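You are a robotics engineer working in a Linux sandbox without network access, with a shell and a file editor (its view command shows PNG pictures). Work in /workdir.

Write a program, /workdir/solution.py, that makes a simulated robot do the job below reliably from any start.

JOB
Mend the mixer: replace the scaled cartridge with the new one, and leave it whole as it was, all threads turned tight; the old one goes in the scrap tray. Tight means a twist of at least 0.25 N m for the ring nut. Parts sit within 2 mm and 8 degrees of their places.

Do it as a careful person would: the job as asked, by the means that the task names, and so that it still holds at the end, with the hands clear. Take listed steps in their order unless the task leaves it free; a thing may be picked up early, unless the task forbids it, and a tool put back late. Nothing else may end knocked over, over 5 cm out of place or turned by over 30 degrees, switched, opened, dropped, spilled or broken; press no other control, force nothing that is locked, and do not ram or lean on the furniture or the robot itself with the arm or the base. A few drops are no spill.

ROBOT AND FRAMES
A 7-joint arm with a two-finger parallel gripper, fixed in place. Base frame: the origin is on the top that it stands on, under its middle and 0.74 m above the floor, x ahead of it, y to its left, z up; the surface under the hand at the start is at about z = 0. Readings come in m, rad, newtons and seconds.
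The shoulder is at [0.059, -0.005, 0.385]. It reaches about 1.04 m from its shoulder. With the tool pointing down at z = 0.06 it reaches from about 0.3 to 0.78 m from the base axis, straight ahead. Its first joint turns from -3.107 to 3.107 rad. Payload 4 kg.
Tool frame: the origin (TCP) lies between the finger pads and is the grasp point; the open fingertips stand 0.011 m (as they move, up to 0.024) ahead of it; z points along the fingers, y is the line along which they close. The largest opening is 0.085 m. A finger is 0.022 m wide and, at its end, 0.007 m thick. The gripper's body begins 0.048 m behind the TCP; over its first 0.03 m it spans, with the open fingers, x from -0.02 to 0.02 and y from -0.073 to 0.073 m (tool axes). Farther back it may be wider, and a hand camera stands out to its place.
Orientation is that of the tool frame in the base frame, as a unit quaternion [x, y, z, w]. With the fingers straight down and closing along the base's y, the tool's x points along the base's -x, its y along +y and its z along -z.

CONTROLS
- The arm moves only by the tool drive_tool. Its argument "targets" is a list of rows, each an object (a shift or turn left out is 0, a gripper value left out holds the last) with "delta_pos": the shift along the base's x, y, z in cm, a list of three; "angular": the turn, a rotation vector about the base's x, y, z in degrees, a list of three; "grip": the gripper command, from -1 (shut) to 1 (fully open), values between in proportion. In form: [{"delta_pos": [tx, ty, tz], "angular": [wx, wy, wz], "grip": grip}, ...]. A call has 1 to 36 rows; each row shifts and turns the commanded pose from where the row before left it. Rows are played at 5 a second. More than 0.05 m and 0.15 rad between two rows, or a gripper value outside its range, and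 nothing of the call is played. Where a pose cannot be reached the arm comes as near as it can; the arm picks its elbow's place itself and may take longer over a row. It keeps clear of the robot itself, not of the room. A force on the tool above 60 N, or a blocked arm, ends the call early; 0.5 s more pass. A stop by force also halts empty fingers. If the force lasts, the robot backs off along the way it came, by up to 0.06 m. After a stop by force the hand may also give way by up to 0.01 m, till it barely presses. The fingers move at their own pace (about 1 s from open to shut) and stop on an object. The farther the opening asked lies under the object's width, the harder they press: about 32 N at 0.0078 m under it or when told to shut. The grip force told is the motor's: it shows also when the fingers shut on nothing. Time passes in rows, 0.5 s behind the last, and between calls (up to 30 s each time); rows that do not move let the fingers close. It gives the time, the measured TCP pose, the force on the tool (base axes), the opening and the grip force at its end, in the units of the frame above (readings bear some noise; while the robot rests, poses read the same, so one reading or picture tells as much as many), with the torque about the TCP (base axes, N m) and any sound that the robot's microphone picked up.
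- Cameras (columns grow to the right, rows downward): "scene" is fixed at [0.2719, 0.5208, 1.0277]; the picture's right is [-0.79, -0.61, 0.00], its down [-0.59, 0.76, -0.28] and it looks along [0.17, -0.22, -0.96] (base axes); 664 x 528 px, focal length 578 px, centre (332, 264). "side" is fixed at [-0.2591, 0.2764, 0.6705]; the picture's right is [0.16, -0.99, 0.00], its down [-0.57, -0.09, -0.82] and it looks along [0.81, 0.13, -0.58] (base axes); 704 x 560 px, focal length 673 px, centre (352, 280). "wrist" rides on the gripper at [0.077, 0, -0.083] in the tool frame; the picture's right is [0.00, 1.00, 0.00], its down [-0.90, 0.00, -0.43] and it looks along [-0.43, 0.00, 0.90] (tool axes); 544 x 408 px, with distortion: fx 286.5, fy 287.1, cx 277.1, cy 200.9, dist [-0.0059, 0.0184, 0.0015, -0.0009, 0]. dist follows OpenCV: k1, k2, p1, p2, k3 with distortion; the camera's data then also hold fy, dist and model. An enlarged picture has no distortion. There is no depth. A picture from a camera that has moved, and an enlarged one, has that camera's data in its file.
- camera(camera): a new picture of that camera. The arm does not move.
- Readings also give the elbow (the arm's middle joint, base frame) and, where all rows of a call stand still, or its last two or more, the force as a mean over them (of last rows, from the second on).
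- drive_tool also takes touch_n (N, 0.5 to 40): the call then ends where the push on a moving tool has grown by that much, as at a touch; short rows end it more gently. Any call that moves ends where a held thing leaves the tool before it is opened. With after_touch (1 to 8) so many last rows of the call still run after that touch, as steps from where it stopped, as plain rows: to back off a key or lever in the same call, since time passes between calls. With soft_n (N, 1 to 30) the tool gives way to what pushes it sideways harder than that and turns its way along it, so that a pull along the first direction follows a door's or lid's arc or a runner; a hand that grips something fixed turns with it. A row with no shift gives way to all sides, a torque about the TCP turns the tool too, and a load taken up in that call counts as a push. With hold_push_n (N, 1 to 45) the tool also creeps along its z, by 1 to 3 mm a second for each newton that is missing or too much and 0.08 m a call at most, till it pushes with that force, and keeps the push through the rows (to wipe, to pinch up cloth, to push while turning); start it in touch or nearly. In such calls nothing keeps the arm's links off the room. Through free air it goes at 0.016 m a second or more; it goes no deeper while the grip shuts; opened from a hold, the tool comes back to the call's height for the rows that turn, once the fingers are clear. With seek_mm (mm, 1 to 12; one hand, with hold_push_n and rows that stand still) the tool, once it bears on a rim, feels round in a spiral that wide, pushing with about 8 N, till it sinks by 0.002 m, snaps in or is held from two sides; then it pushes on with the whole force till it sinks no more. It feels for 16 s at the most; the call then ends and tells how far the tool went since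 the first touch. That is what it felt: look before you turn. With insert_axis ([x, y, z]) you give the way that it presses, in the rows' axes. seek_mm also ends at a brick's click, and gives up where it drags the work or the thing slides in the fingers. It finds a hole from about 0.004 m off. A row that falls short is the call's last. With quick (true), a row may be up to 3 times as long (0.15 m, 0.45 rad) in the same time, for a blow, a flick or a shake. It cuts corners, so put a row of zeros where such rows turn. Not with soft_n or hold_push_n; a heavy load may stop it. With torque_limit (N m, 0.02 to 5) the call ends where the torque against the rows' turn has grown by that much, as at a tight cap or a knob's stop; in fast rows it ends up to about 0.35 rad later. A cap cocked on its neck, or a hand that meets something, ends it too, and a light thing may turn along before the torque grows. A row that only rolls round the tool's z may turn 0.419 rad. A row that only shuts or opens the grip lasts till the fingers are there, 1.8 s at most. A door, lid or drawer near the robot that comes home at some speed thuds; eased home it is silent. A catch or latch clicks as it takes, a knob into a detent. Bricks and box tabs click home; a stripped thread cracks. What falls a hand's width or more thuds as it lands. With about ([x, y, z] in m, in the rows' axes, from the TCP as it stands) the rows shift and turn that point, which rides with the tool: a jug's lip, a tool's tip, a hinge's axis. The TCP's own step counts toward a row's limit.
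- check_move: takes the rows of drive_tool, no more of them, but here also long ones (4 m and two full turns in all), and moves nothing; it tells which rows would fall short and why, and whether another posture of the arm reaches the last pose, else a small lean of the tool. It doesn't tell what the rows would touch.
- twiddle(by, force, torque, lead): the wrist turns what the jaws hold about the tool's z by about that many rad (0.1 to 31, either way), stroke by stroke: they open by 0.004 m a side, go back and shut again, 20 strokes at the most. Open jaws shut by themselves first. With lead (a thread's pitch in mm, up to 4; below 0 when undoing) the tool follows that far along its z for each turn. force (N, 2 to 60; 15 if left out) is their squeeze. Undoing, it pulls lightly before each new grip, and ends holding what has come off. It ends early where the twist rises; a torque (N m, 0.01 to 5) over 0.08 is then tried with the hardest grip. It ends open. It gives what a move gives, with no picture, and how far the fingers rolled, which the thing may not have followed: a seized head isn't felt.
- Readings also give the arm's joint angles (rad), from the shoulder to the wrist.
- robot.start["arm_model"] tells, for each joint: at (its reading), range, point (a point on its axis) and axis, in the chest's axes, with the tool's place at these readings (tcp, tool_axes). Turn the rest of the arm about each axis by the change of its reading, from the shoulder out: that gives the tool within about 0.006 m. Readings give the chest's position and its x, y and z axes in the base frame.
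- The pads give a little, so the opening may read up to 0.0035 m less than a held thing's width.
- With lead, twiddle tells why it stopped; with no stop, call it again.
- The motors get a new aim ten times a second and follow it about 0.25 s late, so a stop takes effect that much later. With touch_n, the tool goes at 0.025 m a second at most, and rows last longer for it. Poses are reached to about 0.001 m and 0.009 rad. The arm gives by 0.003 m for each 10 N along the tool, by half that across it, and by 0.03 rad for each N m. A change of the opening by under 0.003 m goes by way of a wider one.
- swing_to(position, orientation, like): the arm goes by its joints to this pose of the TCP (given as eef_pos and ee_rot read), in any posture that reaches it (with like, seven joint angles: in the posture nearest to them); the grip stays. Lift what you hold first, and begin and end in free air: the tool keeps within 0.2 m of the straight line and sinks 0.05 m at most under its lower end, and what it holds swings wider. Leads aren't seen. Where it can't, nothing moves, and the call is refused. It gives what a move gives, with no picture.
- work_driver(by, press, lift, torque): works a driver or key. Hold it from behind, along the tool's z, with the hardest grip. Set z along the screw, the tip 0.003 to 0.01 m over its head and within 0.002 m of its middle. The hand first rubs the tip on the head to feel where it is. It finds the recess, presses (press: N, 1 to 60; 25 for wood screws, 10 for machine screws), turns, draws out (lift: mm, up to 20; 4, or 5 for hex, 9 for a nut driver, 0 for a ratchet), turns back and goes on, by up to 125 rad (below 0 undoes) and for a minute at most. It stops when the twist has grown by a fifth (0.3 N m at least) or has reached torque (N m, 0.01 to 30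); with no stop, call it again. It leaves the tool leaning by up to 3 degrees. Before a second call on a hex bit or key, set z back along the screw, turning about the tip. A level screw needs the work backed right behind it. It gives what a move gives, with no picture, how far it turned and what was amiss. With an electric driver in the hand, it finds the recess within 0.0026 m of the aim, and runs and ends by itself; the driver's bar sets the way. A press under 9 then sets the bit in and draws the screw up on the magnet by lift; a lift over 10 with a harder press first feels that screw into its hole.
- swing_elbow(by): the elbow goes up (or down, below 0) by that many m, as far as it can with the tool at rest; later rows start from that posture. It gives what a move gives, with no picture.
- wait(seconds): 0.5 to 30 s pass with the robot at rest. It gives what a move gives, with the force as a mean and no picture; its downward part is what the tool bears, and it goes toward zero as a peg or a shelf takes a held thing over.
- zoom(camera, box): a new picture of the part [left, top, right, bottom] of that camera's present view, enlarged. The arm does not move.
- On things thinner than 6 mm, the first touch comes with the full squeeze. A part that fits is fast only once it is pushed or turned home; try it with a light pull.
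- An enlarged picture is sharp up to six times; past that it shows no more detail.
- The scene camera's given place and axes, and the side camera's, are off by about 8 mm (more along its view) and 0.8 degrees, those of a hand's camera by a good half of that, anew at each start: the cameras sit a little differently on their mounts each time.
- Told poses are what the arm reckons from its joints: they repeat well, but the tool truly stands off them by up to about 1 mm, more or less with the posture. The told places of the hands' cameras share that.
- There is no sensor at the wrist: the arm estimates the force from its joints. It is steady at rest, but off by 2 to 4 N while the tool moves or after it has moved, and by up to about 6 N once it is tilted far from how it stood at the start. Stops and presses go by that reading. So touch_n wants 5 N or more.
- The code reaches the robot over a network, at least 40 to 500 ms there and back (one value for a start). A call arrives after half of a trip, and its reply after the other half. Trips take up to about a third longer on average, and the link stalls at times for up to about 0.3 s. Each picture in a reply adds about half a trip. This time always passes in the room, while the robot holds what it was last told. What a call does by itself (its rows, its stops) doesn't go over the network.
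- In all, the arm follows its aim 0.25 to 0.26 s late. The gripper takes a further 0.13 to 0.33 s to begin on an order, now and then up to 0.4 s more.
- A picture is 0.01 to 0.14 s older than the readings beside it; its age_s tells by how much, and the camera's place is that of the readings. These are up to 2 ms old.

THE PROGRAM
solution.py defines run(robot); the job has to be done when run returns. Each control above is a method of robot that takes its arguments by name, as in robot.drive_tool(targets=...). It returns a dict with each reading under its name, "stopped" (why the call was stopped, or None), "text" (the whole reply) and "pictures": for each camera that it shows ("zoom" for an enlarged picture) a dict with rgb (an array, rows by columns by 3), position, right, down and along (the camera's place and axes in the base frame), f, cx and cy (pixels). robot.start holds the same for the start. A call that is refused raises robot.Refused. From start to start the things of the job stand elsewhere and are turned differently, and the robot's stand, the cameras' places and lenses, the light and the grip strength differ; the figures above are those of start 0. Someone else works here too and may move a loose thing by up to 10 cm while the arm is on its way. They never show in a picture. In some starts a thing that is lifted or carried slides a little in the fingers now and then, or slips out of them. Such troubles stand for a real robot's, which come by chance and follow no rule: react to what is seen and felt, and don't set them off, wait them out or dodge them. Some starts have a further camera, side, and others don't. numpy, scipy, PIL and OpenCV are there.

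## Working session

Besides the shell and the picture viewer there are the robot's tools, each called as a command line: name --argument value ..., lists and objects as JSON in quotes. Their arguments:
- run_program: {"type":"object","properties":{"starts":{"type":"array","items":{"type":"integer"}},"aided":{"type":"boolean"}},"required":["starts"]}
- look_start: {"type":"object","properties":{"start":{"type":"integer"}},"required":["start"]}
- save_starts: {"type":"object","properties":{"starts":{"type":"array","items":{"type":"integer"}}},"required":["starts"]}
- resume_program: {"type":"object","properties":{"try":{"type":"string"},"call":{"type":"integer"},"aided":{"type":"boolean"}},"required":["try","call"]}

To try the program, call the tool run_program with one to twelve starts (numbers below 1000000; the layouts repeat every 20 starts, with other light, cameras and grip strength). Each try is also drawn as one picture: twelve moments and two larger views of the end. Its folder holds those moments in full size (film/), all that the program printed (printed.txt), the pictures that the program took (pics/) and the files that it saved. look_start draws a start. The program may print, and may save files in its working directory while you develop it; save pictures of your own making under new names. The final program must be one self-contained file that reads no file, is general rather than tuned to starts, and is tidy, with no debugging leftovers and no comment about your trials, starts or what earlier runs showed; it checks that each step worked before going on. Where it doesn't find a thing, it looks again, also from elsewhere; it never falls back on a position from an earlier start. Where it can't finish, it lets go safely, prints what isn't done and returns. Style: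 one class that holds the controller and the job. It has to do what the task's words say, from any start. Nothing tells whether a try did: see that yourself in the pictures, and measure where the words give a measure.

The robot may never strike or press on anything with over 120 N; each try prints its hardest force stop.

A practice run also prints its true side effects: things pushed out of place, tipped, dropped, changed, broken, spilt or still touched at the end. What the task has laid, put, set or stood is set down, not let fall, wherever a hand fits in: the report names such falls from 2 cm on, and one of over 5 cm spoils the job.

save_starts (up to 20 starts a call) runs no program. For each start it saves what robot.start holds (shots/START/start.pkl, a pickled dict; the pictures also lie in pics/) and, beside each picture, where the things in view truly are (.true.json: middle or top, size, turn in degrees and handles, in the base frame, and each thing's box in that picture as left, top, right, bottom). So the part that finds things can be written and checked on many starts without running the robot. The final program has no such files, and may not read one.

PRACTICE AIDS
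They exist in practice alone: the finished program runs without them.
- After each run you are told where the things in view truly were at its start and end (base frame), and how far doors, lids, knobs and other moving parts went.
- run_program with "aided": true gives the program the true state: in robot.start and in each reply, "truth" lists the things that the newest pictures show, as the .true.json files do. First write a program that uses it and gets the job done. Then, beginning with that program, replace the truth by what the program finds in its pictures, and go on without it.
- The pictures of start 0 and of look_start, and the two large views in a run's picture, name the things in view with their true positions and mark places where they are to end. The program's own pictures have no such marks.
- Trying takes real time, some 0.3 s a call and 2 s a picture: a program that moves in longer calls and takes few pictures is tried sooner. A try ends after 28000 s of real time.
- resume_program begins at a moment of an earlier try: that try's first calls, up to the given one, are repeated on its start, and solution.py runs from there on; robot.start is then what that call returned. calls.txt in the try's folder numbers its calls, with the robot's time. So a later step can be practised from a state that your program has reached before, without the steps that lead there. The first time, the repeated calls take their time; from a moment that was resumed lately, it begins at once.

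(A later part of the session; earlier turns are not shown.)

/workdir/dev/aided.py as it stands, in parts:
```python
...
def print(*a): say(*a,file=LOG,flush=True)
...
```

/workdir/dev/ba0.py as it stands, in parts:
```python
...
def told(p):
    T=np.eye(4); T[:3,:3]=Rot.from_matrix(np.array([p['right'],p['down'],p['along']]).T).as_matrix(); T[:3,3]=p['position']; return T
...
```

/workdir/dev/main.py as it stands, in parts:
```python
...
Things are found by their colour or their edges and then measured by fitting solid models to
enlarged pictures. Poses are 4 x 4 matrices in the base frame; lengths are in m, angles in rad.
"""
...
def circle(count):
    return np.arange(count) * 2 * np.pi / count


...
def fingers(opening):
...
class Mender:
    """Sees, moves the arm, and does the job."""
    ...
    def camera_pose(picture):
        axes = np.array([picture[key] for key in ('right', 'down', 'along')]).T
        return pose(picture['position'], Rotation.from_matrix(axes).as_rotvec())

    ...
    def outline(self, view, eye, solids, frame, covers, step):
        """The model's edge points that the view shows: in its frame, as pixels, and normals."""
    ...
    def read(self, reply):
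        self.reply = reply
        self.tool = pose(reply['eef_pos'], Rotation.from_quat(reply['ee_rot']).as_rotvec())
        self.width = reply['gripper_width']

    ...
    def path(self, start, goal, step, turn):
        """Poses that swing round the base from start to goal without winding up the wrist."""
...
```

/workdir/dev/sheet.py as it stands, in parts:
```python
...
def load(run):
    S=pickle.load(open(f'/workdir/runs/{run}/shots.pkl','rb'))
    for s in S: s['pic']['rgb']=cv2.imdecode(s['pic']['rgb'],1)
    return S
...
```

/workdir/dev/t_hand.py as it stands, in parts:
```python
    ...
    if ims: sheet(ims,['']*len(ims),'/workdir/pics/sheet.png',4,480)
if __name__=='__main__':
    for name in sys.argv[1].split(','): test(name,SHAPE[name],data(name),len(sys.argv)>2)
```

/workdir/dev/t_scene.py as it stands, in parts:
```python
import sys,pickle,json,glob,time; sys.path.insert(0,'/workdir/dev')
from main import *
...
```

run_program --starts '[0,2,3,4,5,6,7,8,9,10,11,12]' --aided true

```text
start 0: the program ran to its end; ended at 440 s after 291 calls; force stops 0; side effects: none; picture: runs/016_start0/film.png
truly, at the start (base frame, m): new cartridge middle [0.242, 0.16, 0.04], turned 112.0 degrees; tap lever middle [0.429, 0.349, 0.146], turned -135.0 degrees; dome cover middle [0.453, 0.325, 0.114], turned -135.0 degrees; mixer scrap top [0.615, 0.544, 0.004], turned -135.0 degrees; leaflet middle [0.651, 0.121, 0.133], turned -132.0 degrees
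truly, at the end (base frame, m): new cartridge middle [0.452, 0.326, 0.114], turned -135.0 degrees; tap lever middle [0.429, 0.349, 0.146], turned -135.0 degrees; dome cover middle [0.453, 0.325, 0.114], turned -60.0 degrees; scaled cartridge middle [0.601, 0.531, 0.044], turned -136.0 degrees; mixer scrap top [0.615, 0.544, 0.004], turned -135.0 degrees; leaflet middle [0.651, 0.121, 0.133], turned -132.0 degrees; scrap tray middle [0.615, 0.544, 0.018], turned -135.0 degrees
The mixer is mended.

start 2: the program ran to its end; ended at 521 s after 352 calls; force stops 0; side effects: none; picture: runs/016_start2/film.png
truly, at the start (base frame, m): new cartridge middle [0.003, -0.229, 0.04], turned 134.0 degrees; tap lever middle [0.043, -0.4, 0.146], turned 90.0 degrees; dome cover middle [0.01, -0.4, 0.114], turned 90.0 degrees; mixer scrap top [0.05, -0.67, 0.004], turned 90.0 degrees; scrap tray middle [0.05, -0.67, 0.018], turned 90.0 degrees
truly, at the end (base frame, m): new cartridge middle [0.009, -0.4, 0.114], turned 89.0 degrees; tap lever middle [0.043, -0.4, 0.146], turned 89.0 degrees; dome cover middle [0.01, -0.4, 0.114], turned 59.0 degrees; scaled cartridge middle [0.05, -0.651, 0.044], turned 90.0 degrees; mixer scrap top [0.05, -0.67, 0.004], turned 90.0 degrees; leaflet middle [-0.213, -0.296, 0.133], turned 91.0 degrees; scrap tray middle [0.05, -0.67, 0.018], turned 90.0 degrees
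Trying again: the ring nut is no longer where it was.
The mixer is mended.

start 3: the program ran to its end; ended at 426 s after 292 calls; force stops 0; side effects: none; picture: runs/016_start3/film.png
truly, at the start (base frame, m): new cartridge middle [0.289, -0.067, 0.04], turned 90.0 degrees; tap lever middle [0.5, -0.007, 0.146], turned 180.0 degrees; dome cover middle [0.5, -0.04, 0.114], turned 180.0 degrees; mixer scrap top [0.77, 0.0, 0.004], turned 180.0 degrees; leaflet middle [0.563, -0.287, 0.133], turned 162.0 degrees
truly, at the end (base frame, m): new cartridge middle [0.501, -0.04, 0.114], turned 180.0 degrees; tap lever middle [0.501, -0.007, 0.146], turned -180.0 degrees; dome cover middle [0.5, -0.04, 0.114], turned -121.0 degrees; scaled cartridge middle [0.752, -0.001, 0.044], turned 179.0 degrees; mixer scrap top [0.77, 0.0, 0.004], turned 180.0 degrees; leaflet middle [0.563, -0.287, 0.133], turned 162.0 degrees; scrap tray middle [0.77, 0.0, 0.018], turned 180.0 degrees
Trying again: the lever is no longer where it was.
The mixer is mended.

start 4: the program ran to its end; ended at 480 s after 308 calls; force stops 0; side effects: none; picture: runs/016_start4/film.png
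truly, at the start (base frame, m): new cartridge middle [0.36, 0.09, 0.04], turned -50.0 degrees; tap lever middle [0.5, 0.043, 0.146], turned 180.0 degrees; dome cover middle [0.5, 0.01, 0.114], turned 180.0 degrees; mixer scrap top [0.77, 0.05, 0.004], turned 180.0 degrees
truly, at the end (base frame, m): new cartridge middle [0.5, 0.01, 0.114], turned 180.0 degrees; tap lever middle [0.5, 0.044, 0.146], turned -179.0 degrees; dome cover middle [0.5, 0.01, 0.114], turned -165.0 degrees; scaled cartridge middle [0.752, 0.048, 0.044], turned 180.0 degrees; mixer scrap top [0.77, 0.05, 0.004], turned 180.0 degrees; leaflet middle [0.407, -0.273, 0.133], turned -168.0 degrees; scrap tray middle [0.77, 0.05, 0.018], turned 180.0 degrees
Trying again: the lever is no longer where it was.
The mixer is mended.

start 5: the program ran to its end; ended at 231 s after 126 calls; force stops 0; side effects: none; picture: runs/016_start5/film.png
truly, at the start (base frame, m): new cartridge middle [0.187, -0.21, 0.04], turned 148.0 degrees; tap lever middle [0.349, -0.429, 0.146], turned 135.0 degrees; dome cover middle [0.325, -0.452, 0.114], turned 135.0 degrees; mixer scrap top [0.545, -0.615, 0.004], turned 135.0 degrees; leaflet middle [0.127, -0.597, 0.133], turned 142.0 degrees
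truly, at the end (base frame, m): new cartridge middle [0.187, -0.21, 0.04], turned 148.0 degrees; tap lever middle [0.349, -0.429, 0.146], turned 135.0 degrees; dome cover middle [0.325, -0.452, 0.114], turned 135.0 degrees; mixer scrap top [0.545, -0.615, 0.004], turned 135.0 degrees; leaflet middle [0.127, -0.597, 0.133], turned 142.0 degrees; scrap tray middle [0.545, -0.615, 0.018], turned 135.0 degrees
Trying again: the mixer is not to be seen.
Stopped, as 1.0070588235294116 is not a number from -1 to 1. Not done: finding the mixer, finding the loose things, taking off the lever, taking off the dome cover, taking off the ring nut, scrapping the scaled cartridge, fitting the new cartridge, fitting the ring nut, fitting the dome cover, fitting the lever.
CRASH ons))
              ~~~~~~~~~~~~~~~~~~~~~^^^^^^^^^^^^^^^^^^^^^^^^^
  File "solution.py", line 1058, in call
    r = getattr(s.r, k)(**a); q = dict(r)
           ~~~~~~~~~~~~^^
Refused: 1.0070588235294116 is not a number from -1 to 1

start 6: the program ran to its end; ended at 438 s after 291 calls; force stops 0; side effects: none; picture: runs/016_start6/film.png
truly, at the start (base frame, m): new cartridge middle [0.359, -0.004, 0.04], turned -134.0 degrees; tap lever middle [0.55, -0.107, 0.146], turned 180.0 degrees; dome cover middle [0.55, -0.14, 0.114], turned 180.0 degrees; mixer scrap top [0.82, -0.1, 0.004], turned 180.0 degrees
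truly, at the end (base frame, m): new cartridge middle [0.55, -0.139, 0.114], turned 180.0 degrees; tap lever middle [0.55, -0.106, 0.146], turned 179.0 degrees; dome cover middle [0.55, -0.14, 0.114], turned -168.0 degrees; scaled cartridge middle [0.792, -0.097, 0.044], turned -180.0 degrees; mixer scrap top [0.82, -0.1, 0.004], turned 180.0 degrees; leaflet middle [0.635, -0.361, 0.133], turned 179.0 degrees; scrap tray middle [0.82, -0.1, 0.018], turned 180.0 degrees
The mixer is mended.

start 7: the program ran to its end; ended at 703 s after 389 calls; force stops 0; side effects: none; picture: runs/016_start7/film.png
truly, at the start (base frame, m): new cartridge middle [0.349, 0.145, 0.04], turned -157.0 degrees; tap lever middle [0.49, -0.146, 0.146], turned 135.0 degrees; dome cover middle [0.467, -0.17, 0.114], turned 135.0 degrees; mixer scrap top [0.686, -0.332, 0.004], turned 135.0 degrees; leaflet middle [0.32, -0.301, 0.133], turned 136.0 degrees
truly, at the end (base frame, m): new cartridge middle [0.466, -0.17, 0.114], turned 135.0 degrees; tap lever middle [0.49, -0.146, 0.146], turned 134.0 degrees; dome cover middle [0.467, -0.17, 0.114], turned 165.0 degrees; scaled cartridge middle [0.669, -0.324, 0.044], turned 150.0 degrees; mixer scrap top [0.686, -0.332, 0.004], turned 135.0 degrees; leaflet middle [0.32, -0.301, 0.133], turned 136.0 degrees; scrap tray middle [0.686, -0.332, 0.018], turned 135.0 degrees
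Trying again: the scaled cartridge slipped out.
Trying again: the new cartridge does not sit right.
Trying again: the new cartridge does not sit right.
Trying again: the new cartridge does not sit right.
Trying again: the new cartridge does not sit right.
The mixer is mended.

start 8: the program ran to its end; ended at 450 s after 285 calls; force stops 0; side effects: none; picture: runs/016_start8/film.png
truly, at the start (base frame, m): new cartridge middle [0.226, 0.805, 0.04], turned 21.0 degrees; tap lever middle [0.244, 0.55, 0.146], turned 90.0 degrees; dome cover middle [0.21, 0.55, 0.114], turned 90.0 degrees; mixer scrap top [0.25, 0.28, 0.004], turned 90.0 degrees; leaflet middle [-0.042, 0.566, 0.133], turned 81.0 degrees
truly, at the end (base frame, m): new cartridge middle [0.211, 0.551, 0.115], turned 91.0 degrees; tap lever middle [0.436, 0.485, 0.016], turned 179.0 degrees; ring nut middle [0.513, 0.249, 0.009], turned 88.0 degrees; dome cover middle [0.411, 0.3, 0.016], turned 45.0 degrees; scaled cartridge middle [0.252, 0.28, 0.044], turned 60.0 degrees; mixer scrap top [0.25, 0.28, 0.004], turned 90.0 degrees; leaflet middle [-0.042, 0.566, 0.133], turned 81.0 degrees; scrap tray middle [0.25, 0.28, 0.018], turned 90.0 degrees
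Trying again: the new cartridge does not sit right.
Trying again: the new cartridge does not sit right.
Trying again: the new cartridge does not sit right.
Trying again: the new cartridge does not sit right.
Trying again: the new cartridge does not sit right.
Stopped, as the new cartridge does not sit right. Not done: fitting the new cartridge, fitting the ring nut, fitting the dome cover, fitting the lever.

start 9: the program ran to its end; ended at 636 s after 412 calls; force stops 0; side effects: none; picture: runs/016_start9/film.png
truly, at the start (base frame, m): new cartridge middle [0.377, 0.124, 0.04], turned -89.0 degrees; tap lever middle [0.55, 0.093, 0.146], turned 180.0 degrees; dome cover middle [0.55, 0.06, 0.114], turned 180.0 degrees; mixer scrap top [0.82, 0.1, 0.004], turned 180.0 degrees
truly, at the end (base frame, m): new cartridge middle [0.55, 0.061, 0.115], turned -180.0 degrees; tap lever middle [0.624, 0.311, 0.016], turned 135.0 degrees; ring nut middle [0.5, 0.361, 0.009], turned -94.0 degrees; dome cover middle [0.4, 0.261, 0.016], turned -135.0 degrees; scaled cartridge middle [0.801, 0.098, 0.044], turned -178.0 degrees; mixer scrap top [0.82, 0.1, 0.004], turned -180.0 degrees; leaflet middle [0.508, -0.147, 0.133], turned 177.0 degrees; scrap tray middle [0.82, 0.1, 0.018], turned -180.0 degrees
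Trying again: the scaled cartridge found no footing.
Trying again: the new cartridge does not sit right.
Trying again: the new cartridge does not go home.
Trying again: the new cartridge does not sit right.
Trying again: the new cartridge does not go home.
Trying again: the new cartridge does not sit right.
Stopped, as the new cartridge does not sit right. Not done: fitting the new cartridge, fitting the ring nut, fitting the dome cover, fitting the lever.

start 10: the program ran to its end; ended at 458 s after 319 calls; force stops 0; side effects: none; picture: runs/016_start10/film.png
truly, at the start (base frame, m): new cartridge middle [0.334, 0.049, 0.04], turned -20.0 degrees; tap lever middle [0.5, -0.057, 0.146], turned 180.0 degrees; dome cover middle [0.5, -0.09, 0.114], turned 180.0 degrees; mixer scrap top [0.77, -0.05, 0.004], turned 180.0 degrees
truly, at the end (base frame, m): new cartridge middle [0.5, -0.091, 0.114], turned 180.0 degrees; tap lever middle [0.5, -0.057, 0.146], turned 180.0 degrees; dome cover middle [0.5, -0.09, 0.114], turned -162.0 degrees; scaled cartridge middle [0.749, -0.049, 0.044], turned -180.0 degrees; mixer scrap top [0.77, -0.05, 0.004], turned -180.0 degrees; leaflet middle [0.421, -0.284, 0.133], turned -177.0 degrees; scrap tray middle [0.77, -0.05, 0.018], turned -180.0 degrees
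Trying again: the ring nut slipped out.
Trying again: the scaled cartridge slipped out.
Trying again: the lever is no longer where it was.
The mixer is mended.

start 11: the program ran to its end; ended at 439 s after 280 calls; force stops 0; side effects: none; picture: runs/016_start11/film.png
truly, at the start (base frame, m): new cartridge middle [0.311, -0.028, 0.04], turned -10.0 degrees; tap lever middle [0.45, -0.057, 0.146], turned 180.0 degrees; dome cover middle [0.45, -0.09, 0.114], turned 180.0 degrees; mixer scrap top [0.72, -0.05, 0.004], turned 180.0 degrees; leaflet middle [0.448, -0.385, 0.133], turned 176.0 degrees
truly, at the end (base frame, m): new cartridge middle [0.45, -0.09, 0.114], turned 180.0 degrees; tap lever middle [0.45, -0.057, 0.146], turned -179.0 degrees; dome cover middle [0.45, -0.09, 0.114], turned -165.0 degrees; scaled cartridge middle [0.709, -0.049, 0.044], turned 180.0 degrees; mixer scrap top [0.72, -0.05, 0.004], turned -180.0 degrees; leaflet middle [0.448, -0.385, 0.133], turned 176.0 degrees; scrap tray middle [0.72, -0.05, 0.018], turned -180.0 degrees
The mixer is mended.

start 12: the program ran to its end; ended at 522 s after 272 calls; force stops 0; side effects: none; picture: runs/016_start12/film.png
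truly, at the start (base frame, m): new cartridge middle [0.509, 0.176, 0.04], turned 54.0 degrees; tap lever middle [0.55, -0.007, 0.146], turned 180.0 degrees; dome cover middle [0.55, -0.04, 0.114], turned 180.0 degrees; mixer scrap top [0.82, 0.0, 0.004], turned 180.0 degrees
truly, at the end (base frame, m): new cartridge middle [0.551, -0.04, 0.114], turned 180.0 degrees; tap lever middle [0.551, -0.006, 0.146], turned 179.0 degrees; dome cover middle [0.55, -0.04, 0.114], turned -168.0 degrees; scaled cartridge middle [0.801, 0.0, 0.044], turned 180.0 degrees; mixer scrap top [0.82, 0.0, 0.004], turned -180.0 degrees; leaflet middle [0.43, -0.225, 0.133], turned 177.0 degrees; scrap tray middle [0.82, 0.0, 0.018], turned -180.0 degrees
The mixer is mended.
```

```bash
cd /workdir; cat > dev/stats.py <<'E'
import sys,re,glob,collections,numpy as np
S=collections.defaultdict(list)
for d in sys.argv[1:]:
    best={}
    for l in open(d+'/log.txt'):
        m=re.match(r"\s+FIT (\d+) (\w+)<(\w+)\S* (\[.*?\]) score=([\d.]+)",l)
        if m:
            k=(m[1],m[2],m[3],m[4])
            if k not in best or float(m[5])>best[k][0]: best[k]=(float(m[5]),l)
    for k,(s,l) in best.items(): S[k[1],k[2] if k[1]=='inspect' else '',k[3]].append((s,d.split('start')[-1].strip('/'),k[0]))
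for k in sorted(S):
    v=sorted(S[k]); print(k,len(v),'med %.2f'%np.median([x[0] for x in v]),' '.join('%.2f(%s:%s)'%x for x in v[:6]))
E
python dev/stats.py runs/016_start*; grep -E "STEP|SETBACK|FIT" runs/016_start5/log.txt | cut -c1-170 | head -60
```

```text
('calibrate', '', "['mixer']") 20 med 0.42 0.18(6:7) 0.19(5:22) 0.19(5:38) 0.19(5:84) 0.19(5:100) 0.20(5:115)
('calibrate', '', '[]') 20 med 0.22 0.19(8:7) 0.20(3:10) 0.21(6:22) 0.21(5:22) 0.21(0:7) 0.21(5:115)
('check_hold', '', "['dome']") 20 med 0.29 0.25(12:59) 0.26(9:55) 0.26(6:67) 0.26(8:49) 0.27(10:52) 0.27(4:55)
('check_hold', '', "['lever']") 20 med 0.20 0.18(11:32) 0.18(12:38) 0.19(3:35) 0.19(10:32) 0.19(4:35) 0.19(6:47)
('check_hold', '', "['new']") 33 med 0.30 0.20(8:161) 0.27(9:289) 0.28(9:208) 0.28(9:331) 0.28(11:157) 0.29(9:321)
('check_hold', '', "['nut']") 20 med 0.26 0.23(3:181) 0.24(10:215) 0.24(7:292) 0.25(3:105) 0.25(12:109) 0.25(4:193)
('check_hold', '', "['old']") 13 med 0.21 0.19(9:142) 0.19(3:136) 0.19(4:148) 0.19(10:166) 0.20(12:134) 0.20(9:188)
('confirm', '', "['dome']") 18 med 0.33 0.31(2:311) 0.31(7:343) 0.31(4:256) 0.32(0:248) 0.32(12:230) 0.32(3:235)
('confirm', '', "['lever']") 21 med 0.21 0.05(10:289) 0.05(3:263) 0.05(4:279) 0.20(4:291) 0.20(11:262) 0.20(3:275)
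('confirm', '', "['new']") 39 med 0.29 0.26(12:144) 0.26(11:150) 0.26(8:156) 0.26(8:153) 0.27(9:198) 0.27(6:160)
('confirm', '', "['nut']") 19 med 0.26 0.05(2:182) 0.25(2:193) 0.25(0:176) 0.25(2:191) 0.26(4:186) 0.26(12:169)
('confirm', '', "['old']") 15 med 0.21 0.18(9:160) 0.18(9:158) 0.21(12:139) 0.21(4:153) 0.21(3:141) 0.21(11:140)
('inspect', 'pick', "['dome']") 11 med 0.25 0.24(9:45) 0.24(8:40) 0.24(0:43) 0.24(7:42) 0.24(11:42) 0.25(12:49)
('inspect', 'pick', "['lever']") 11 med 0.23 0.20(10:22) 0.20(0:22) 0.21(3:25) 0.21(6:37) 0.23(8:22) 0.23(9:27)
('inspect', 'pick', "['new']") 12 med 0.21 0.20(7:182) 0.20(7:203) 0.20(8:180) 0.20(9:224) 0.20(9:383) 0.21(9:303)
('inspect', 'pick', "['nut']") 12 med 0.21 0.18(7:60) 0.18(8:58) 0.19(10:105) 0.19(9:64) 0.20(4:65) 0.21(11:62)
('inspect', 'pick', "['old']") 12 med 0.19 0.12(8:111) 0.14(10:127) 0.15(7:123) 0.19(0:114) 0.19(7:113) 0.19(4:118)
('inspect', 'put_on', "['dome']") 9 med 0.21 0.20(7:358) 0.21(11:252) 0.21(12:245) 0.21(2:324) 0.21(4:269) 0.21(3:253)
('inspect', 'put_on', "['lever']") 9 med 0.22 0.21(6:289) 0.22(12:270) 0.22(2:350) 0.22(10:317) 0.22(0:289) 0.23(3:290)
('inspect', 'put_on', "['new']") 23 med 0.22 0.18(7:278) 0.19(8:175) 0.19(9:378) 0.20(12:162) 0.20(9:410) 0.20(6:179)
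('inspect', 'put_on', "['nut']") 9 med 0.18 0.17(7:332) 0.18(2:302) 0.18(10:256) 0.18(0:238) 0.18(11:228) 0.18(3:225)
('recognise', '', "['dome']") 9 med 0.32 0.31(0:242) 0.31(12:225) 0.32(11:232) 0.32(7:336) 0.32(2:306) 0.33(4:250)
('recognise', '', "['lever']") 48 med 0.15 0.09(3:272) 0.09(3:260) 0.10(2:331) 0.10(10:285) 0.11(10:296) 0.11(10:298)
('recognise', '', "['mixer']") 26 med 0.21 0.10(4:6) 0.10(3:6) 0.11(3:7) 0.11(4:5) 0.12(4:7) 0.13(3:5)
('recognise', '', "['new']") 13 med 0.26 0.24(12:143) 0.24(7:158) 0.25(9:197) 0.25(8:149) 0.25(6:159) 0.26(4:157)
('recognise', '', "['nut']") 10 med 0.30 0.29(11:173) 0.30(6:183) 0.30(10:205) 0.30(4:183) 0.30(7:282) 0.30(2:179)
('recognise', '', "['old']") 19 med 0.24 0.05(10:143) 0.06(9:153) 0.06(10:142) 0.08(9:154) 0.08(9:155) 0.09(10:144)
('recognise', '', "['tray']") 41 med 0.18 0.14(8:121) 0.14(8:131) 0.15(11:17) 0.15(0:17) 0.16(8:126) 0.17(2:17)
('sight_mixer', '', "['mixer']") 166 med 0.44 0.26(3:241) 0.31(8:21) 0.32(2:174) 0.32(4:262) 0.33(6:256) 0.33(12:236)
STEP survey
   FIT 4 recognise<spot<survey ['mixer'] score=0.251 at=[ 0.3102 -0.4523  0.    ] d=[2.4 0.4 0. ] [ 0.  0. -1.]  cpu=0.08
   FIT 4 recognise<spot<survey ['mixer'] score=0.204 at=[ 0.3102 -0.4522  0.    ] d=[-0.7 -1.5  0. ] [ 0.  0. -1.]  cpu=0.08
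   FIT 4 recognise<spot<survey ['mixer'] score=0.247 at=[ 0.3102 -0.4524  0.    ] d=[-2.6 -3.2  0. ] [0.  0.  6.5]  cpu=0.07
   FIT 4 recognise<spot<survey ['mixer'] score=0.128 at=[ 0.3024 -0.46    0.    ] d=[-0.3 -2.4  0. ] [ 0.   0.  -8.6]  cpu=0.08
   FIT 7 calibrate<survey<logged [] score=0.221 at=[ 0.3341 -0.4508  0.0073] d=[ 18.2 -15.5   7.3] [0.  0.  1.3]  cpu=0.15
   FIT 7 calibrate<survey<logged [] score=0.175 at=[ 0.3343 -0.4507  0.0072] d=[-18.4  15.6   7.2] [0.  0.  0.9]  cpu=0.14
   FIT 7 calibrate<survey<logged ['mixer'] score=0.153 at=[ 0.3326 -0.4529  0.    ] d=[-2.5 -0.5  0. ] [ 0.   0.  -0.5]  cpu=0.30 trim [-1.2509 -0.7766  6.2417] [0.1201 0
   FIT 7 calibrate<survey<logged ['mixer'] score=0.156 at=[ 0.3326 -0.4529  0.    ] d=[0. 0. 0.] [ 0.  0. -0.]  cpu=0.24 trim [-1.2509 -0.7766  6.2417] [0.1201 0.4355 0.3
   FIT 7 calibrate<survey<logged ['mixer'] score=0.198 at=[ 0.3317 -0.4533  0.    ] d=[-0.9  0.3  0. ] [0.  0.  0.1]  cpu=0.14 trim [-0.8294 -1.0647  7.2345] [0.0674 0.47
   FIT 19 recognise<spot<survey ['mixer'] score=0.206 at=[ 0.3207 -0.4585 -0.    ] d=[0.4 3.5 0. ] [ 0.   0.  -0.4]  cpu=0.07
   FIT 19 recognise<spot<survey ['mixer'] score=0.149 at=[ 0.3205 -0.458  -0.    ] d=[1.5 6.8 0. ] [ 0.   0.  -0.1]  cpu=0.07
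   FIT 19 recognise<spot<survey ['mixer'] score=0.082 at=[ 0.3506 -0.4537 -0.    ] d=[ 3.  -3.6  0. ] [ 0.   0.  -7.6]  cpu=0.07
   FIT 19 recognise<spot<survey ['mixer'] score=0.068 at=[ 0.3479 -0.4486 -0.    ] d=[4.7 0.9 0. ] [ 0.   0.  -5.7]  cpu=0.07
   FIT 22 calibrate<survey<logged [] score=0.213 at=[ 0.3342 -0.4509  0.0074] d=[15.  -4.   7.4] [0.  0.  0.6]  cpu=0.13
   FIT 22 calibrate<survey<logged [] score=0.178 at=[ 0.3344 -0.4509  0.0067] d=[-15.1   4.2   6.7] [0.  0.  0.4]  cpu=0.13
   FIT 22 calibrate<survey<logged ['mixer'] score=0.156 at=[ 0.3328 -0.4531  0.    ] d=[-2.6 -0.5  0. ] [ 0.   0.  -0.4]  cpu=0.30 trim [-0.6908 -1.1166  6.2127] [0.096  
   FIT 22 calibrate<survey<logged ['mixer'] score=0.158 at=[ 0.3328 -0.4531  0.    ] d=[0. 0. 0.] [ 0.  0. -0.]  cpu=0.24 trim [-0.6908 -1.1166  6.2127] [0.096  0.3715 0.
   FIT 22 calibrate<survey<logged ['mixer'] score=0.192 at=[ 0.3317 -0.453   0.    ] d=[-0.7  0.8  0. ] [0.  0.  0.1]  cpu=0.13 trim [-0.4944 -1.1042  7.6287] [0.0361 0.4
   FIT 35 recognise<spot<survey ['mixer'] score=0.249 at=[ 0.3102 -0.4523  0.    ] d=[2.4 0.4 0. ] [ 0.  0. -1.]  cpu=0.07
   FIT 35 recognise<spot<survey ['mixer'] score=0.202 at=[ 0.3102 -0.4522  0.    ] d=[-0.7 -1.5  0. ] [ 0.  0. -1.]  cpu=0.07
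   FIT 35 recognise<spot<survey ['mixer'] score=0.245 at=[ 0.3101 -0.4524  0.    ] d=[-2.6 -3.2  0. ] [0.  0.  6.5]  cpu=0.07
   FIT 35 recognise<spot<survey ['mixer'] score=0.125 at=[ 0.3027 -0.4598  0.    ] d=[ 0.  -2.5  0. ] [ 0.   0.  -8.6]  cpu=0.07
   FIT 38 calibrate<survey<logged [] score=0.225 at=[ 0.3342 -0.4509  0.0076] d=[ 18.2 -15.7   7.6] [0.  0.  1.3]  cpu=0.12
   FIT 38 calibrate<survey<logged [] score=0.176 at=[ 0.3344 -0.4509  0.0072] d=[-18.3  15.8   7.2] [0.  0.  0.9]  cpu=0.11
   FIT 38 calibrate<survey<logged ['mixer'] score=0.153 at=[ 0.3328 -0.4532  0.    ] d=[-2.5 -0.7  0. ] [ 0.   0.  -0.5]  cpu=0.29 trim [-0.6506 -1.0686  6.2503] [0.113  
   FIT 38 calibrate<survey<logged ['mixer'] score=0.155 at=[ 0.3328 -0.4532  0.    ] d=[0. 0. 0.] [0. 0. 0.]  cpu=0.24 trim [-0.6506 -1.0686  6.2503] [0.113  0.3703 0.254
   FIT 38 calibrate<survey<logged ['mixer'] score=0.193 at=[ 0.3317 -0.4533  0.    ] d=[-0.9  0.8  0. ] [0.  0.  0.1]  cpu=0.14 trim [-0.3817 -0.9771  7.4814] [0.0581 0.4
   FIT 50 recognise<spot<survey ['mixer'] score=0.204 at=[ 0.3207 -0.4584 -0.    ] d=[-0.3  3.   0. ] [ 0.   0.  -0.4]  cpu=0.07
   FIT 50 recognise<spot<survey ['mixer'] score=0.148 at=[ 0.3205 -0.4579 -0.    ] d=[1.5 6.5 0. ] [ 0.   0.  -0.1]  cpu=0.07
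   FIT 50 recognise<spot<survey ['mixer'] score=0.087 at=[ 0.3509 -0.4542 -0.    ] d=[ 3.9 -4.5  0. ] [ 0.   0.  -7.2]  cpu=0.07
   FIT 50 recognise<spot<survey ['mixer'] score=0.196 at=[ 0.3202 -0.4586 -0.    ] d=[-0.9 -1.4  0. ] [0.  0.  7.1]  cpu=0.08
   FIT 53 calibrate<survey<logged [] score=0.215 at=[ 0.3344 -0.4505  0.0082] d=[15.3 -4.   8.2] [0.  0.  0.6]  cpu=0.11
   FIT 53 calibrate<survey<logged [] score=0.178 at=[ 0.3343 -0.4505  0.0069] d=[-15.2   3.9   6.9] [0.  0.  0.3]  cpu=0.11
   FIT 53 calibrate<survey<logged ['mixer'] score=0.153 at=[ 0.3328 -0.4533  0.    ] d=[-3.1 -0.8  0. ] [ 0.   0.  -0.4]  cpu=0.26 trim [-0.7066 -1.4855  6.2186] [0.0843 
   FIT 53 calibrate<survey<logged ['mixer'] score=0.155 at=[ 0.3328 -0.4533  0.    ] d=[0. 0. 0.] [0. 0. 0.]  cpu=0.23 trim [-0.7066 -1.4855  6.2186] [0.0843 0.4232 0.236
   FIT 53 calibrate<survey<logged ['mixer'] score=0.195 at=[ 0.3316 -0.453   0.    ] d=[-0.6  1.   0. ] [0. 0. 0.]  cpu=0.13 trim [-0.6374 -1.4681  7.8463] [0.0167 0.4524
   FIT 66 recognise<spot<survey ['mixer'] score=0.241 at=[ 0.3103 -0.4523  0.    ] d=[1.6 0.6 0. ] [ 0.   0.  -1.1]  cpu=0.07
   FIT 66 recognise<spot<survey ['mixer'] score=0.202 at=[ 0.3102 -0.4523 -0.    ] d=[-1.1 -1.4  0. ] [ 0.   0.  -0.9]  cpu=0.07
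   FIT 66 recognise<spot<survey ['mixer'] score=0.238 at=[ 0.3103 -0.4523  0.    ] d=[-1.9 -2.1  0. ] [0.  0.  6.4]  cpu=0.07
   FIT 66 recognise<spot<survey ['mixer'] score=0.237 at=[ 0.3103 -0.4523  0.    ] d=[-2.8  0.1  0. ] [ 0.   0.  -8.5]  cpu=0.07
   FIT 69 calibrate<survey<logged [] score=0.223 at=[ 0.334  -0.4508  0.0074] d=[ 18.1 -15.4   7.4] [0.  0.  1.3]  cpu=0.14
   FIT 69 calibrate<survey<logged [] score=0.177 at=[ 0.3342 -0.4508  0.0069] d=[-18.3  15.5   6.9] [0.  0.  1.1]  cpu=0.13
   FIT 69 calibrate<survey<logged ['mixer'] score=0.151 at=[ 0.333  -0.4533  0.    ] d=[-2.5 -1.1  0. ] [ 0.   0.  -0.5]  cpu=0.27 trim [-1.4106 -1.1214  6.0197] [0.1392 
   FIT 69 calibrate<survey<logged ['mixer'] score=0.155 at=[ 0.333  -0.4533  0.    ] d=[-0.  0.  0.] [ 0.  0. -0.]  cpu=0.24 trim [-1.4106 -1.1214  6.0197] [0.1392 0.4783
   FIT 69 calibrate<survey<logged ['mixer'] score=0.195 at=[ 0.3316 -0.4533  0.    ] d=[-1.   0.9  0. ] [0.  0.  0.1]  cpu=0.14 trim [-1.0842 -0.8367  7.3551] [0.085  0.5
   FIT 81 recognise<spot<survey ['mixer'] score=0.205 at=[ 0.3208 -0.4585 -0.    ] d=[-0.5  3.5  0. ] [ 0.   0.  -0.4]  cpu=0.07
   FIT 81 recognise<spot<survey ['mixer'] score=0.087 at=[ 0.3506 -0.4535 -0.    ] d=[ 2.3 -3.4  0. ] [ 0.   0.  -7.7]  cpu=0.07
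   FIT 81 recognise<spot<survey ['mixer'] score=0.147 at=[ 0.3205 -0.4579 -0.    ] d=[0.7 6.5 0. ] [ 0.   0.  -0.1]  cpu=0.07
   FIT 81 recognise<spot<survey ['mixer'] score=0.064 at=[ 0.3459 -0.4527 -0.    ] d=[1.1 0.6 0. ] [ 0.   0.  -4.1]  cpu=0.07
   FIT 84 calibrate<survey<logged [] score=0.215 at=[ 0.3345 -0.4504  0.0081] d=[15.4 -4.   8.1] [0.  0.  0.5]  cpu=0.13
   FIT 84 calibrate<survey<logged [] score=0.179 at=[ 0.3343 -0.4506  0.0067] d=[-15.1   3.9   6.7] [0.  0.  0.4]  cpu=0.12
   FIT 84 calibrate<survey<logged ['mixer'] score=0.150 at=[ 0.3327 -0.4531  0.    ] d=[-3.2 -0.6  0. ] [ 0.   0.  -0.3]  cpu=0.29 trim [-0.8401 -1.18    6.0566] [0.0826 
   FIT 84 calibrate<survey<logged ['mixer'] score=0.152 at=[ 0.3327 -0.4531  0.    ] d=[0. 0. 0.] [ 0.  0. -0.]  cpu=0.24 trim [-0.8401 -1.18    6.0566] [0.0826 0.412  0.
   FIT 84 calibrate<survey<logged ['mixer'] score=0.193 at=[ 0.3316 -0.4532  0.    ] d=[-0.9  0.6  0. ] [0.  0.  0.1]  cpu=0.13 trim [-0.6657 -1.3889  7.2959] [0.0094 0.4
   FIT 97 recognise<spot<survey ['mixer'] score=0.250 at=[ 0.3102 -0.4523  0.    ] d=[2.4 0.4 0. ] [ 0.  0. -1.]  cpu=0.07
   FIT 97 recognise<spot<survey ['mixer'] score=0.203 at=[ 0.3102 -0.4522  0.    ] d=[-0.7 -1.5  0. ] [ 0.  0. -1.]  cpu=0.07
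   FIT 97 recognise<spot<survey ['mixer'] score=0.246 at=[ 0.3102 -0.4524  0.    ] d=[-2.6 -3.3  0. ] [0.  0.  6.6]  cpu=0.07
   FIT 97 recognise<spot<survey ['mixer'] score=0.126 at=[ 0.3027 -0.4598  0.    ] d=[ 0.1 -2.5  0. ] [ 0.   0.  -8.5]  cpu=0.08
   FIT 100 calibrate<survey<logged [] score=0.222 at=[ 0.3345 -0.4508  0.0074] d=[ 18.5 -15.8   7.4] [0.  0.  1.3]  cpu=0.12
```

```bash
cd /workdir; for s in 7 8 9; do echo == $s; grep -E "SETBACK|inspect<put_on.*'new'" runs/016_start$s/log.txt | cut -c1-190; done
```

```text
== 7
SETBACK the scaled cartridge slipped out
   FIT 177 inspect<put_on<logged ['new'] score=0.204 at=[ 0.4656 -0.1698  0.0788] d=[-0.   0.1  3.8] [-0.1 -0.  -0.1] err=[-0.4 -0.8  3.8] yaw=0 tilt=0.1/0 cpu=0.04
SETBACK the new cartridge does not sit right
   FIT 198 inspect<put_on<logged ['new'] score=0.206 at=[ 0.4657 -0.1698  0.0786] d=[0.  0.1 3.6] [-0.   0.1 -0. ] err=[-0.3 -0.7  3.6] yaw=-1 tilt=0.1/0 cpu=0.03
SETBACK the new cartridge does not sit right
   FIT 220 inspect<put_on<logged ['new'] score=0.218 at=[ 0.4656 -0.1697  0.0776] d=[-0.2  0.1  2.6] [ 0.1 -0.2 -0.1] err=[-0.4  0.2  2.6] yaw=0 tilt=0.2/0 cpu=0.03
SETBACK the new cartridge does not sit right
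   FIT 256 inspect<put_on<logged ['new'] score=0.220 at=[ 0.4657 -0.1701  0.0777] d=[-0.2  0.   2.7] [ 0.1 -0.2 -0.1] err=[-0.3 -0.2  2.7] yaw=-1 tilt=0.2/0 cpu=0.03
SETBACK the new cartridge does not sit right
   FIT 278 inspect<put_on<logged ['new'] score=0.185 at=[ 0.466  -0.1703  0.075 ] d=[-0.2 -0.3  0. ] [ 0.1 -0.2 -0.1] err=[-0.1 -0.4  0. ] yaw=0 tilt=0.2/0 cpu=0.04
== 8
   FIT 175 inspect<put_on<logged ['new'] score=0.194 at=[0.2099 0.5489 0.079 ] d=[-0.1  0.   4. ] [-0.  -0.1 -0.1] err=[ 0.9 -1.1  4. ] yaw=-0 tilt=0.1/0 cpu=0.04
SETBACK the new cartridge does not sit right
   FIT 196 inspect<put_on<logged ['new'] score=0.216 at=[0.2106 0.549  0.0777] d=[ 0.4 -0.1  2.7] [-0.1  0.5 -0.1] err=[-0.1 -0.9  2.7] yaw=-1 tilt=0.5/0 cpu=0.03
SETBACK the new cartridge does not sit right
   FIT 220 inspect<put_on<logged ['new'] score=0.221 at=[0.2107 0.5488 0.0772] d=[ 0.3 -0.   2.2] [-0.2  0.4 -0.2] err=[ 1.  -2.1  2.2] yaw=-0 tilt=0.4/0 cpu=0.03
SETBACK the new cartridge does not sit right
   FIT 241 inspect<put_on<logged ['new'] score=0.219 at=[0.2105 0.5489 0.0773] d=[ 0.3 -0.1  2.3] [-0.1  0.4 -0.2] err=[ 0.8 -2.   2.3] yaw=-0 tilt=0.5/0 cpu=0.03
SETBACK the new cartridge does not sit right
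   FIT 262 inspect<put_on<logged ['new'] score=0.211 at=[0.2107 0.5489 0.0773] d=[ 0.6 -0.1  2.3] [-0.1  0.7 -0.2] err=[ 0.2 -2.1  2.3] yaw=-0 tilt=0.7/0 cpu=0.03
SETBACK the new cartridge does not sit right
   FIT 283 inspect<put_on<logged ['new'] score=0.221 at=[0.2107 0.5488 0.0775] d=[ 0.5 -0.1  2.5] [-0.   0.7 -0.2] err=[ 0.1 -2.1  2.5] yaw=-1 tilt=0.7/0 cpu=0.05
SETBACK the new cartridge does not sit right
== 9
SETBACK the scaled cartridge found no footing
   FIT 219 inspect<put_on<logged ['new'] score=0.205 at=[0.5499 0.0606 0.0779] d=[ 0.3 -0.   2.9] [ 0.1  0.2 -0.2] err=[-1.  -0.3  2.9] yaw=-1 tilt=0.2/0 cpu=0.03
SETBACK the new cartridge does not sit right
SETBACK the new cartridge does not go home
   FIT 298 inspect<put_on<logged ['new'] score=0.208 at=[0.5501 0.0602 0.0781] d=[ 0.2 -0.   3.1] [ 0.1  0.2 -0. ] err=[0.1 0.3 3.1] yaw=-1 tilt=0.2/0 cpu=0.03
SETBACK the new cartridge does not sit right
SETBACK the new cartridge does not go home
   FIT 378 inspect<put_on<logged ['new'] score=0.194 at=[0.55   0.0603 0.0781] d=[ 0.2 -0.   3.1] [ 0.   0.3 -0.3] err=[ 0.1 -0.5  3.1] yaw=-0 tilt=0.3/0 cpu=0.04
SETBACK the new cartridge does not sit right
   FIT 410 inspect<put_on<logged ['new'] score=0.196 at=[0.55   0.0604 0.078 ] d=[0.3 0.  3. ] [ 0.1  0.4 -0.2] err=[ 0.  -0.4  3. ] yaw=-0 tilt=0.4/0 cpu=0.03
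SETBACK the new cartridge does not sit right
```

```bash
cd /workdir; cat > dev/ov.py <<'E'
"""ov.py OUT COLS W run:view[:k] ...  draw the best fit (or k-th) on that view"""
import sys,pickle,numpy as np,cv2
sys.path.insert(0,'/workdir/dev')
from main import *
from types import SimpleNamespace
_c={}
def rec(d):
    d=d if d.startswith('runs') else 'runs/'+d.replace('_','_start')
    if d not in _c: _c[d]=pickle.load(open('/workdir/'+d+'/rec.pkl','rb'))
    return _c[d]
def picture(R,n):
    p=dict(list(R['calls'][n-1][2]['pictures'].values())[0]); p['rgb']=cv2.imdecode(p['rgb'],1); return p
def mender(R):
    return Mender(SimpleNamespace(start=R['start']))
def view(R,n,m,hand=None):
    p=picture(R,n); told=m.camera_pose(p)
    if hand is None:
        w=[c[2]['gripper_width'] for c in R['calls'][:n] if 'gripper_width' in c[2]] or [.085]
        hand=[(fingers(w[-1]),told@inv(m.mount))] if R['calls'][n-1][1]['camera']=='wrist' else []
    return SimpleNamespace(rgb=cv2.GaussianBlur(p['rgb'].astype(np.float32),(0,0),.7),raw=p['rgb'],told=told,hand=hand,f=p['f'],centre=np.array([p['cx'],p['cy']]),n=n)
def trim_of(R):
    m=mender(R); f=[f for f in R['fits'] if f['who'].startswith('calibrate')][-1]
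    return inv(view(R,f['views'][0],m).told)@f['eyes'][0]
def draw(m,v,eye,solids,frame,covers=(),k=2,col=(0,255,0),im=None):
    if im is None: im=cv2.resize(v.raw,None,fx=k,fy=k,interpolation=cv2.INTER_CUBIC)
    _,px,_=m.outline(v,eye,solids,frame,covers,.0015)
    for p in px: cv2.circle(im,tuple(((p+.5)*k-.5).round().astype(int)),1,col,-1)
    return im
def save(ims,labels,out,cols,w):
    T=[]
    for im,l in zip(ims,labels):
        im=cv2.resize(im,(w,w*3//4),interpolation=cv2.INTER_AREA); cv2.putText(im,l,(4,16),0,.5,(255,255,0),1); T.append(im)
    while len(T)%cols: T.append(T[0]*0)
    cv2.imwrite(out,np.vstack([np.hstack(T[i:i+cols]) for i in range(0,len(T),cols)])[...,::-1])
if __name__=='__main__':
    ims=[];L=[]
    for a in sys.argv[4:]:
        d,n,*k=a.split(':'); n=int(n); R=rec(d); m=mender(R); v=view(R,n,m)
        F=[f for f in R['fits'] if n in f['views']]
        if F and k!=['-']:
            f=F[int(k[0])] if k else max(F,key=lambda f:f['score'])
            ims.append(draw(m,v,f['eyes'][f['views'].index(n)],f['solids'],f['pose'],f['covers'])); L.append(f"{a} {f['name']} {f['score']:.2f}")
        else: ims.append(v.raw); L.append(a)
    save(ims,L,sys.argv[1],int(sys.argv[2]),int(sys.argv[3]))
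E
grep -E "LOOK" runs/016_start5/log.txt | head -9;  python dev/ov.py pics/a.png 2 760 016_5:9:1 016_5:11:1 016_6:9:1 016_6:11:1
```

```text
1 LOOK survey<logged<<module> {'camera': 'scene'} f 657
2 LOOK survey<logged<<module> {'camera': 'scene'} f 657
3 LOOK spot<survey<logged {'camera': 'scene'} f 657
4 LOOK spot<survey<logged ('scene',) f 1652
6 LOOK calibrate<survey<logged  f 289
7 LOOK calibrate<survey<logged  f 588
9 LOOK calibrate<survey<logged  f 543
11 LOOK calibrate<survey<logged  f 543
13 LOOK calibrate<survey<logged  f 543
```

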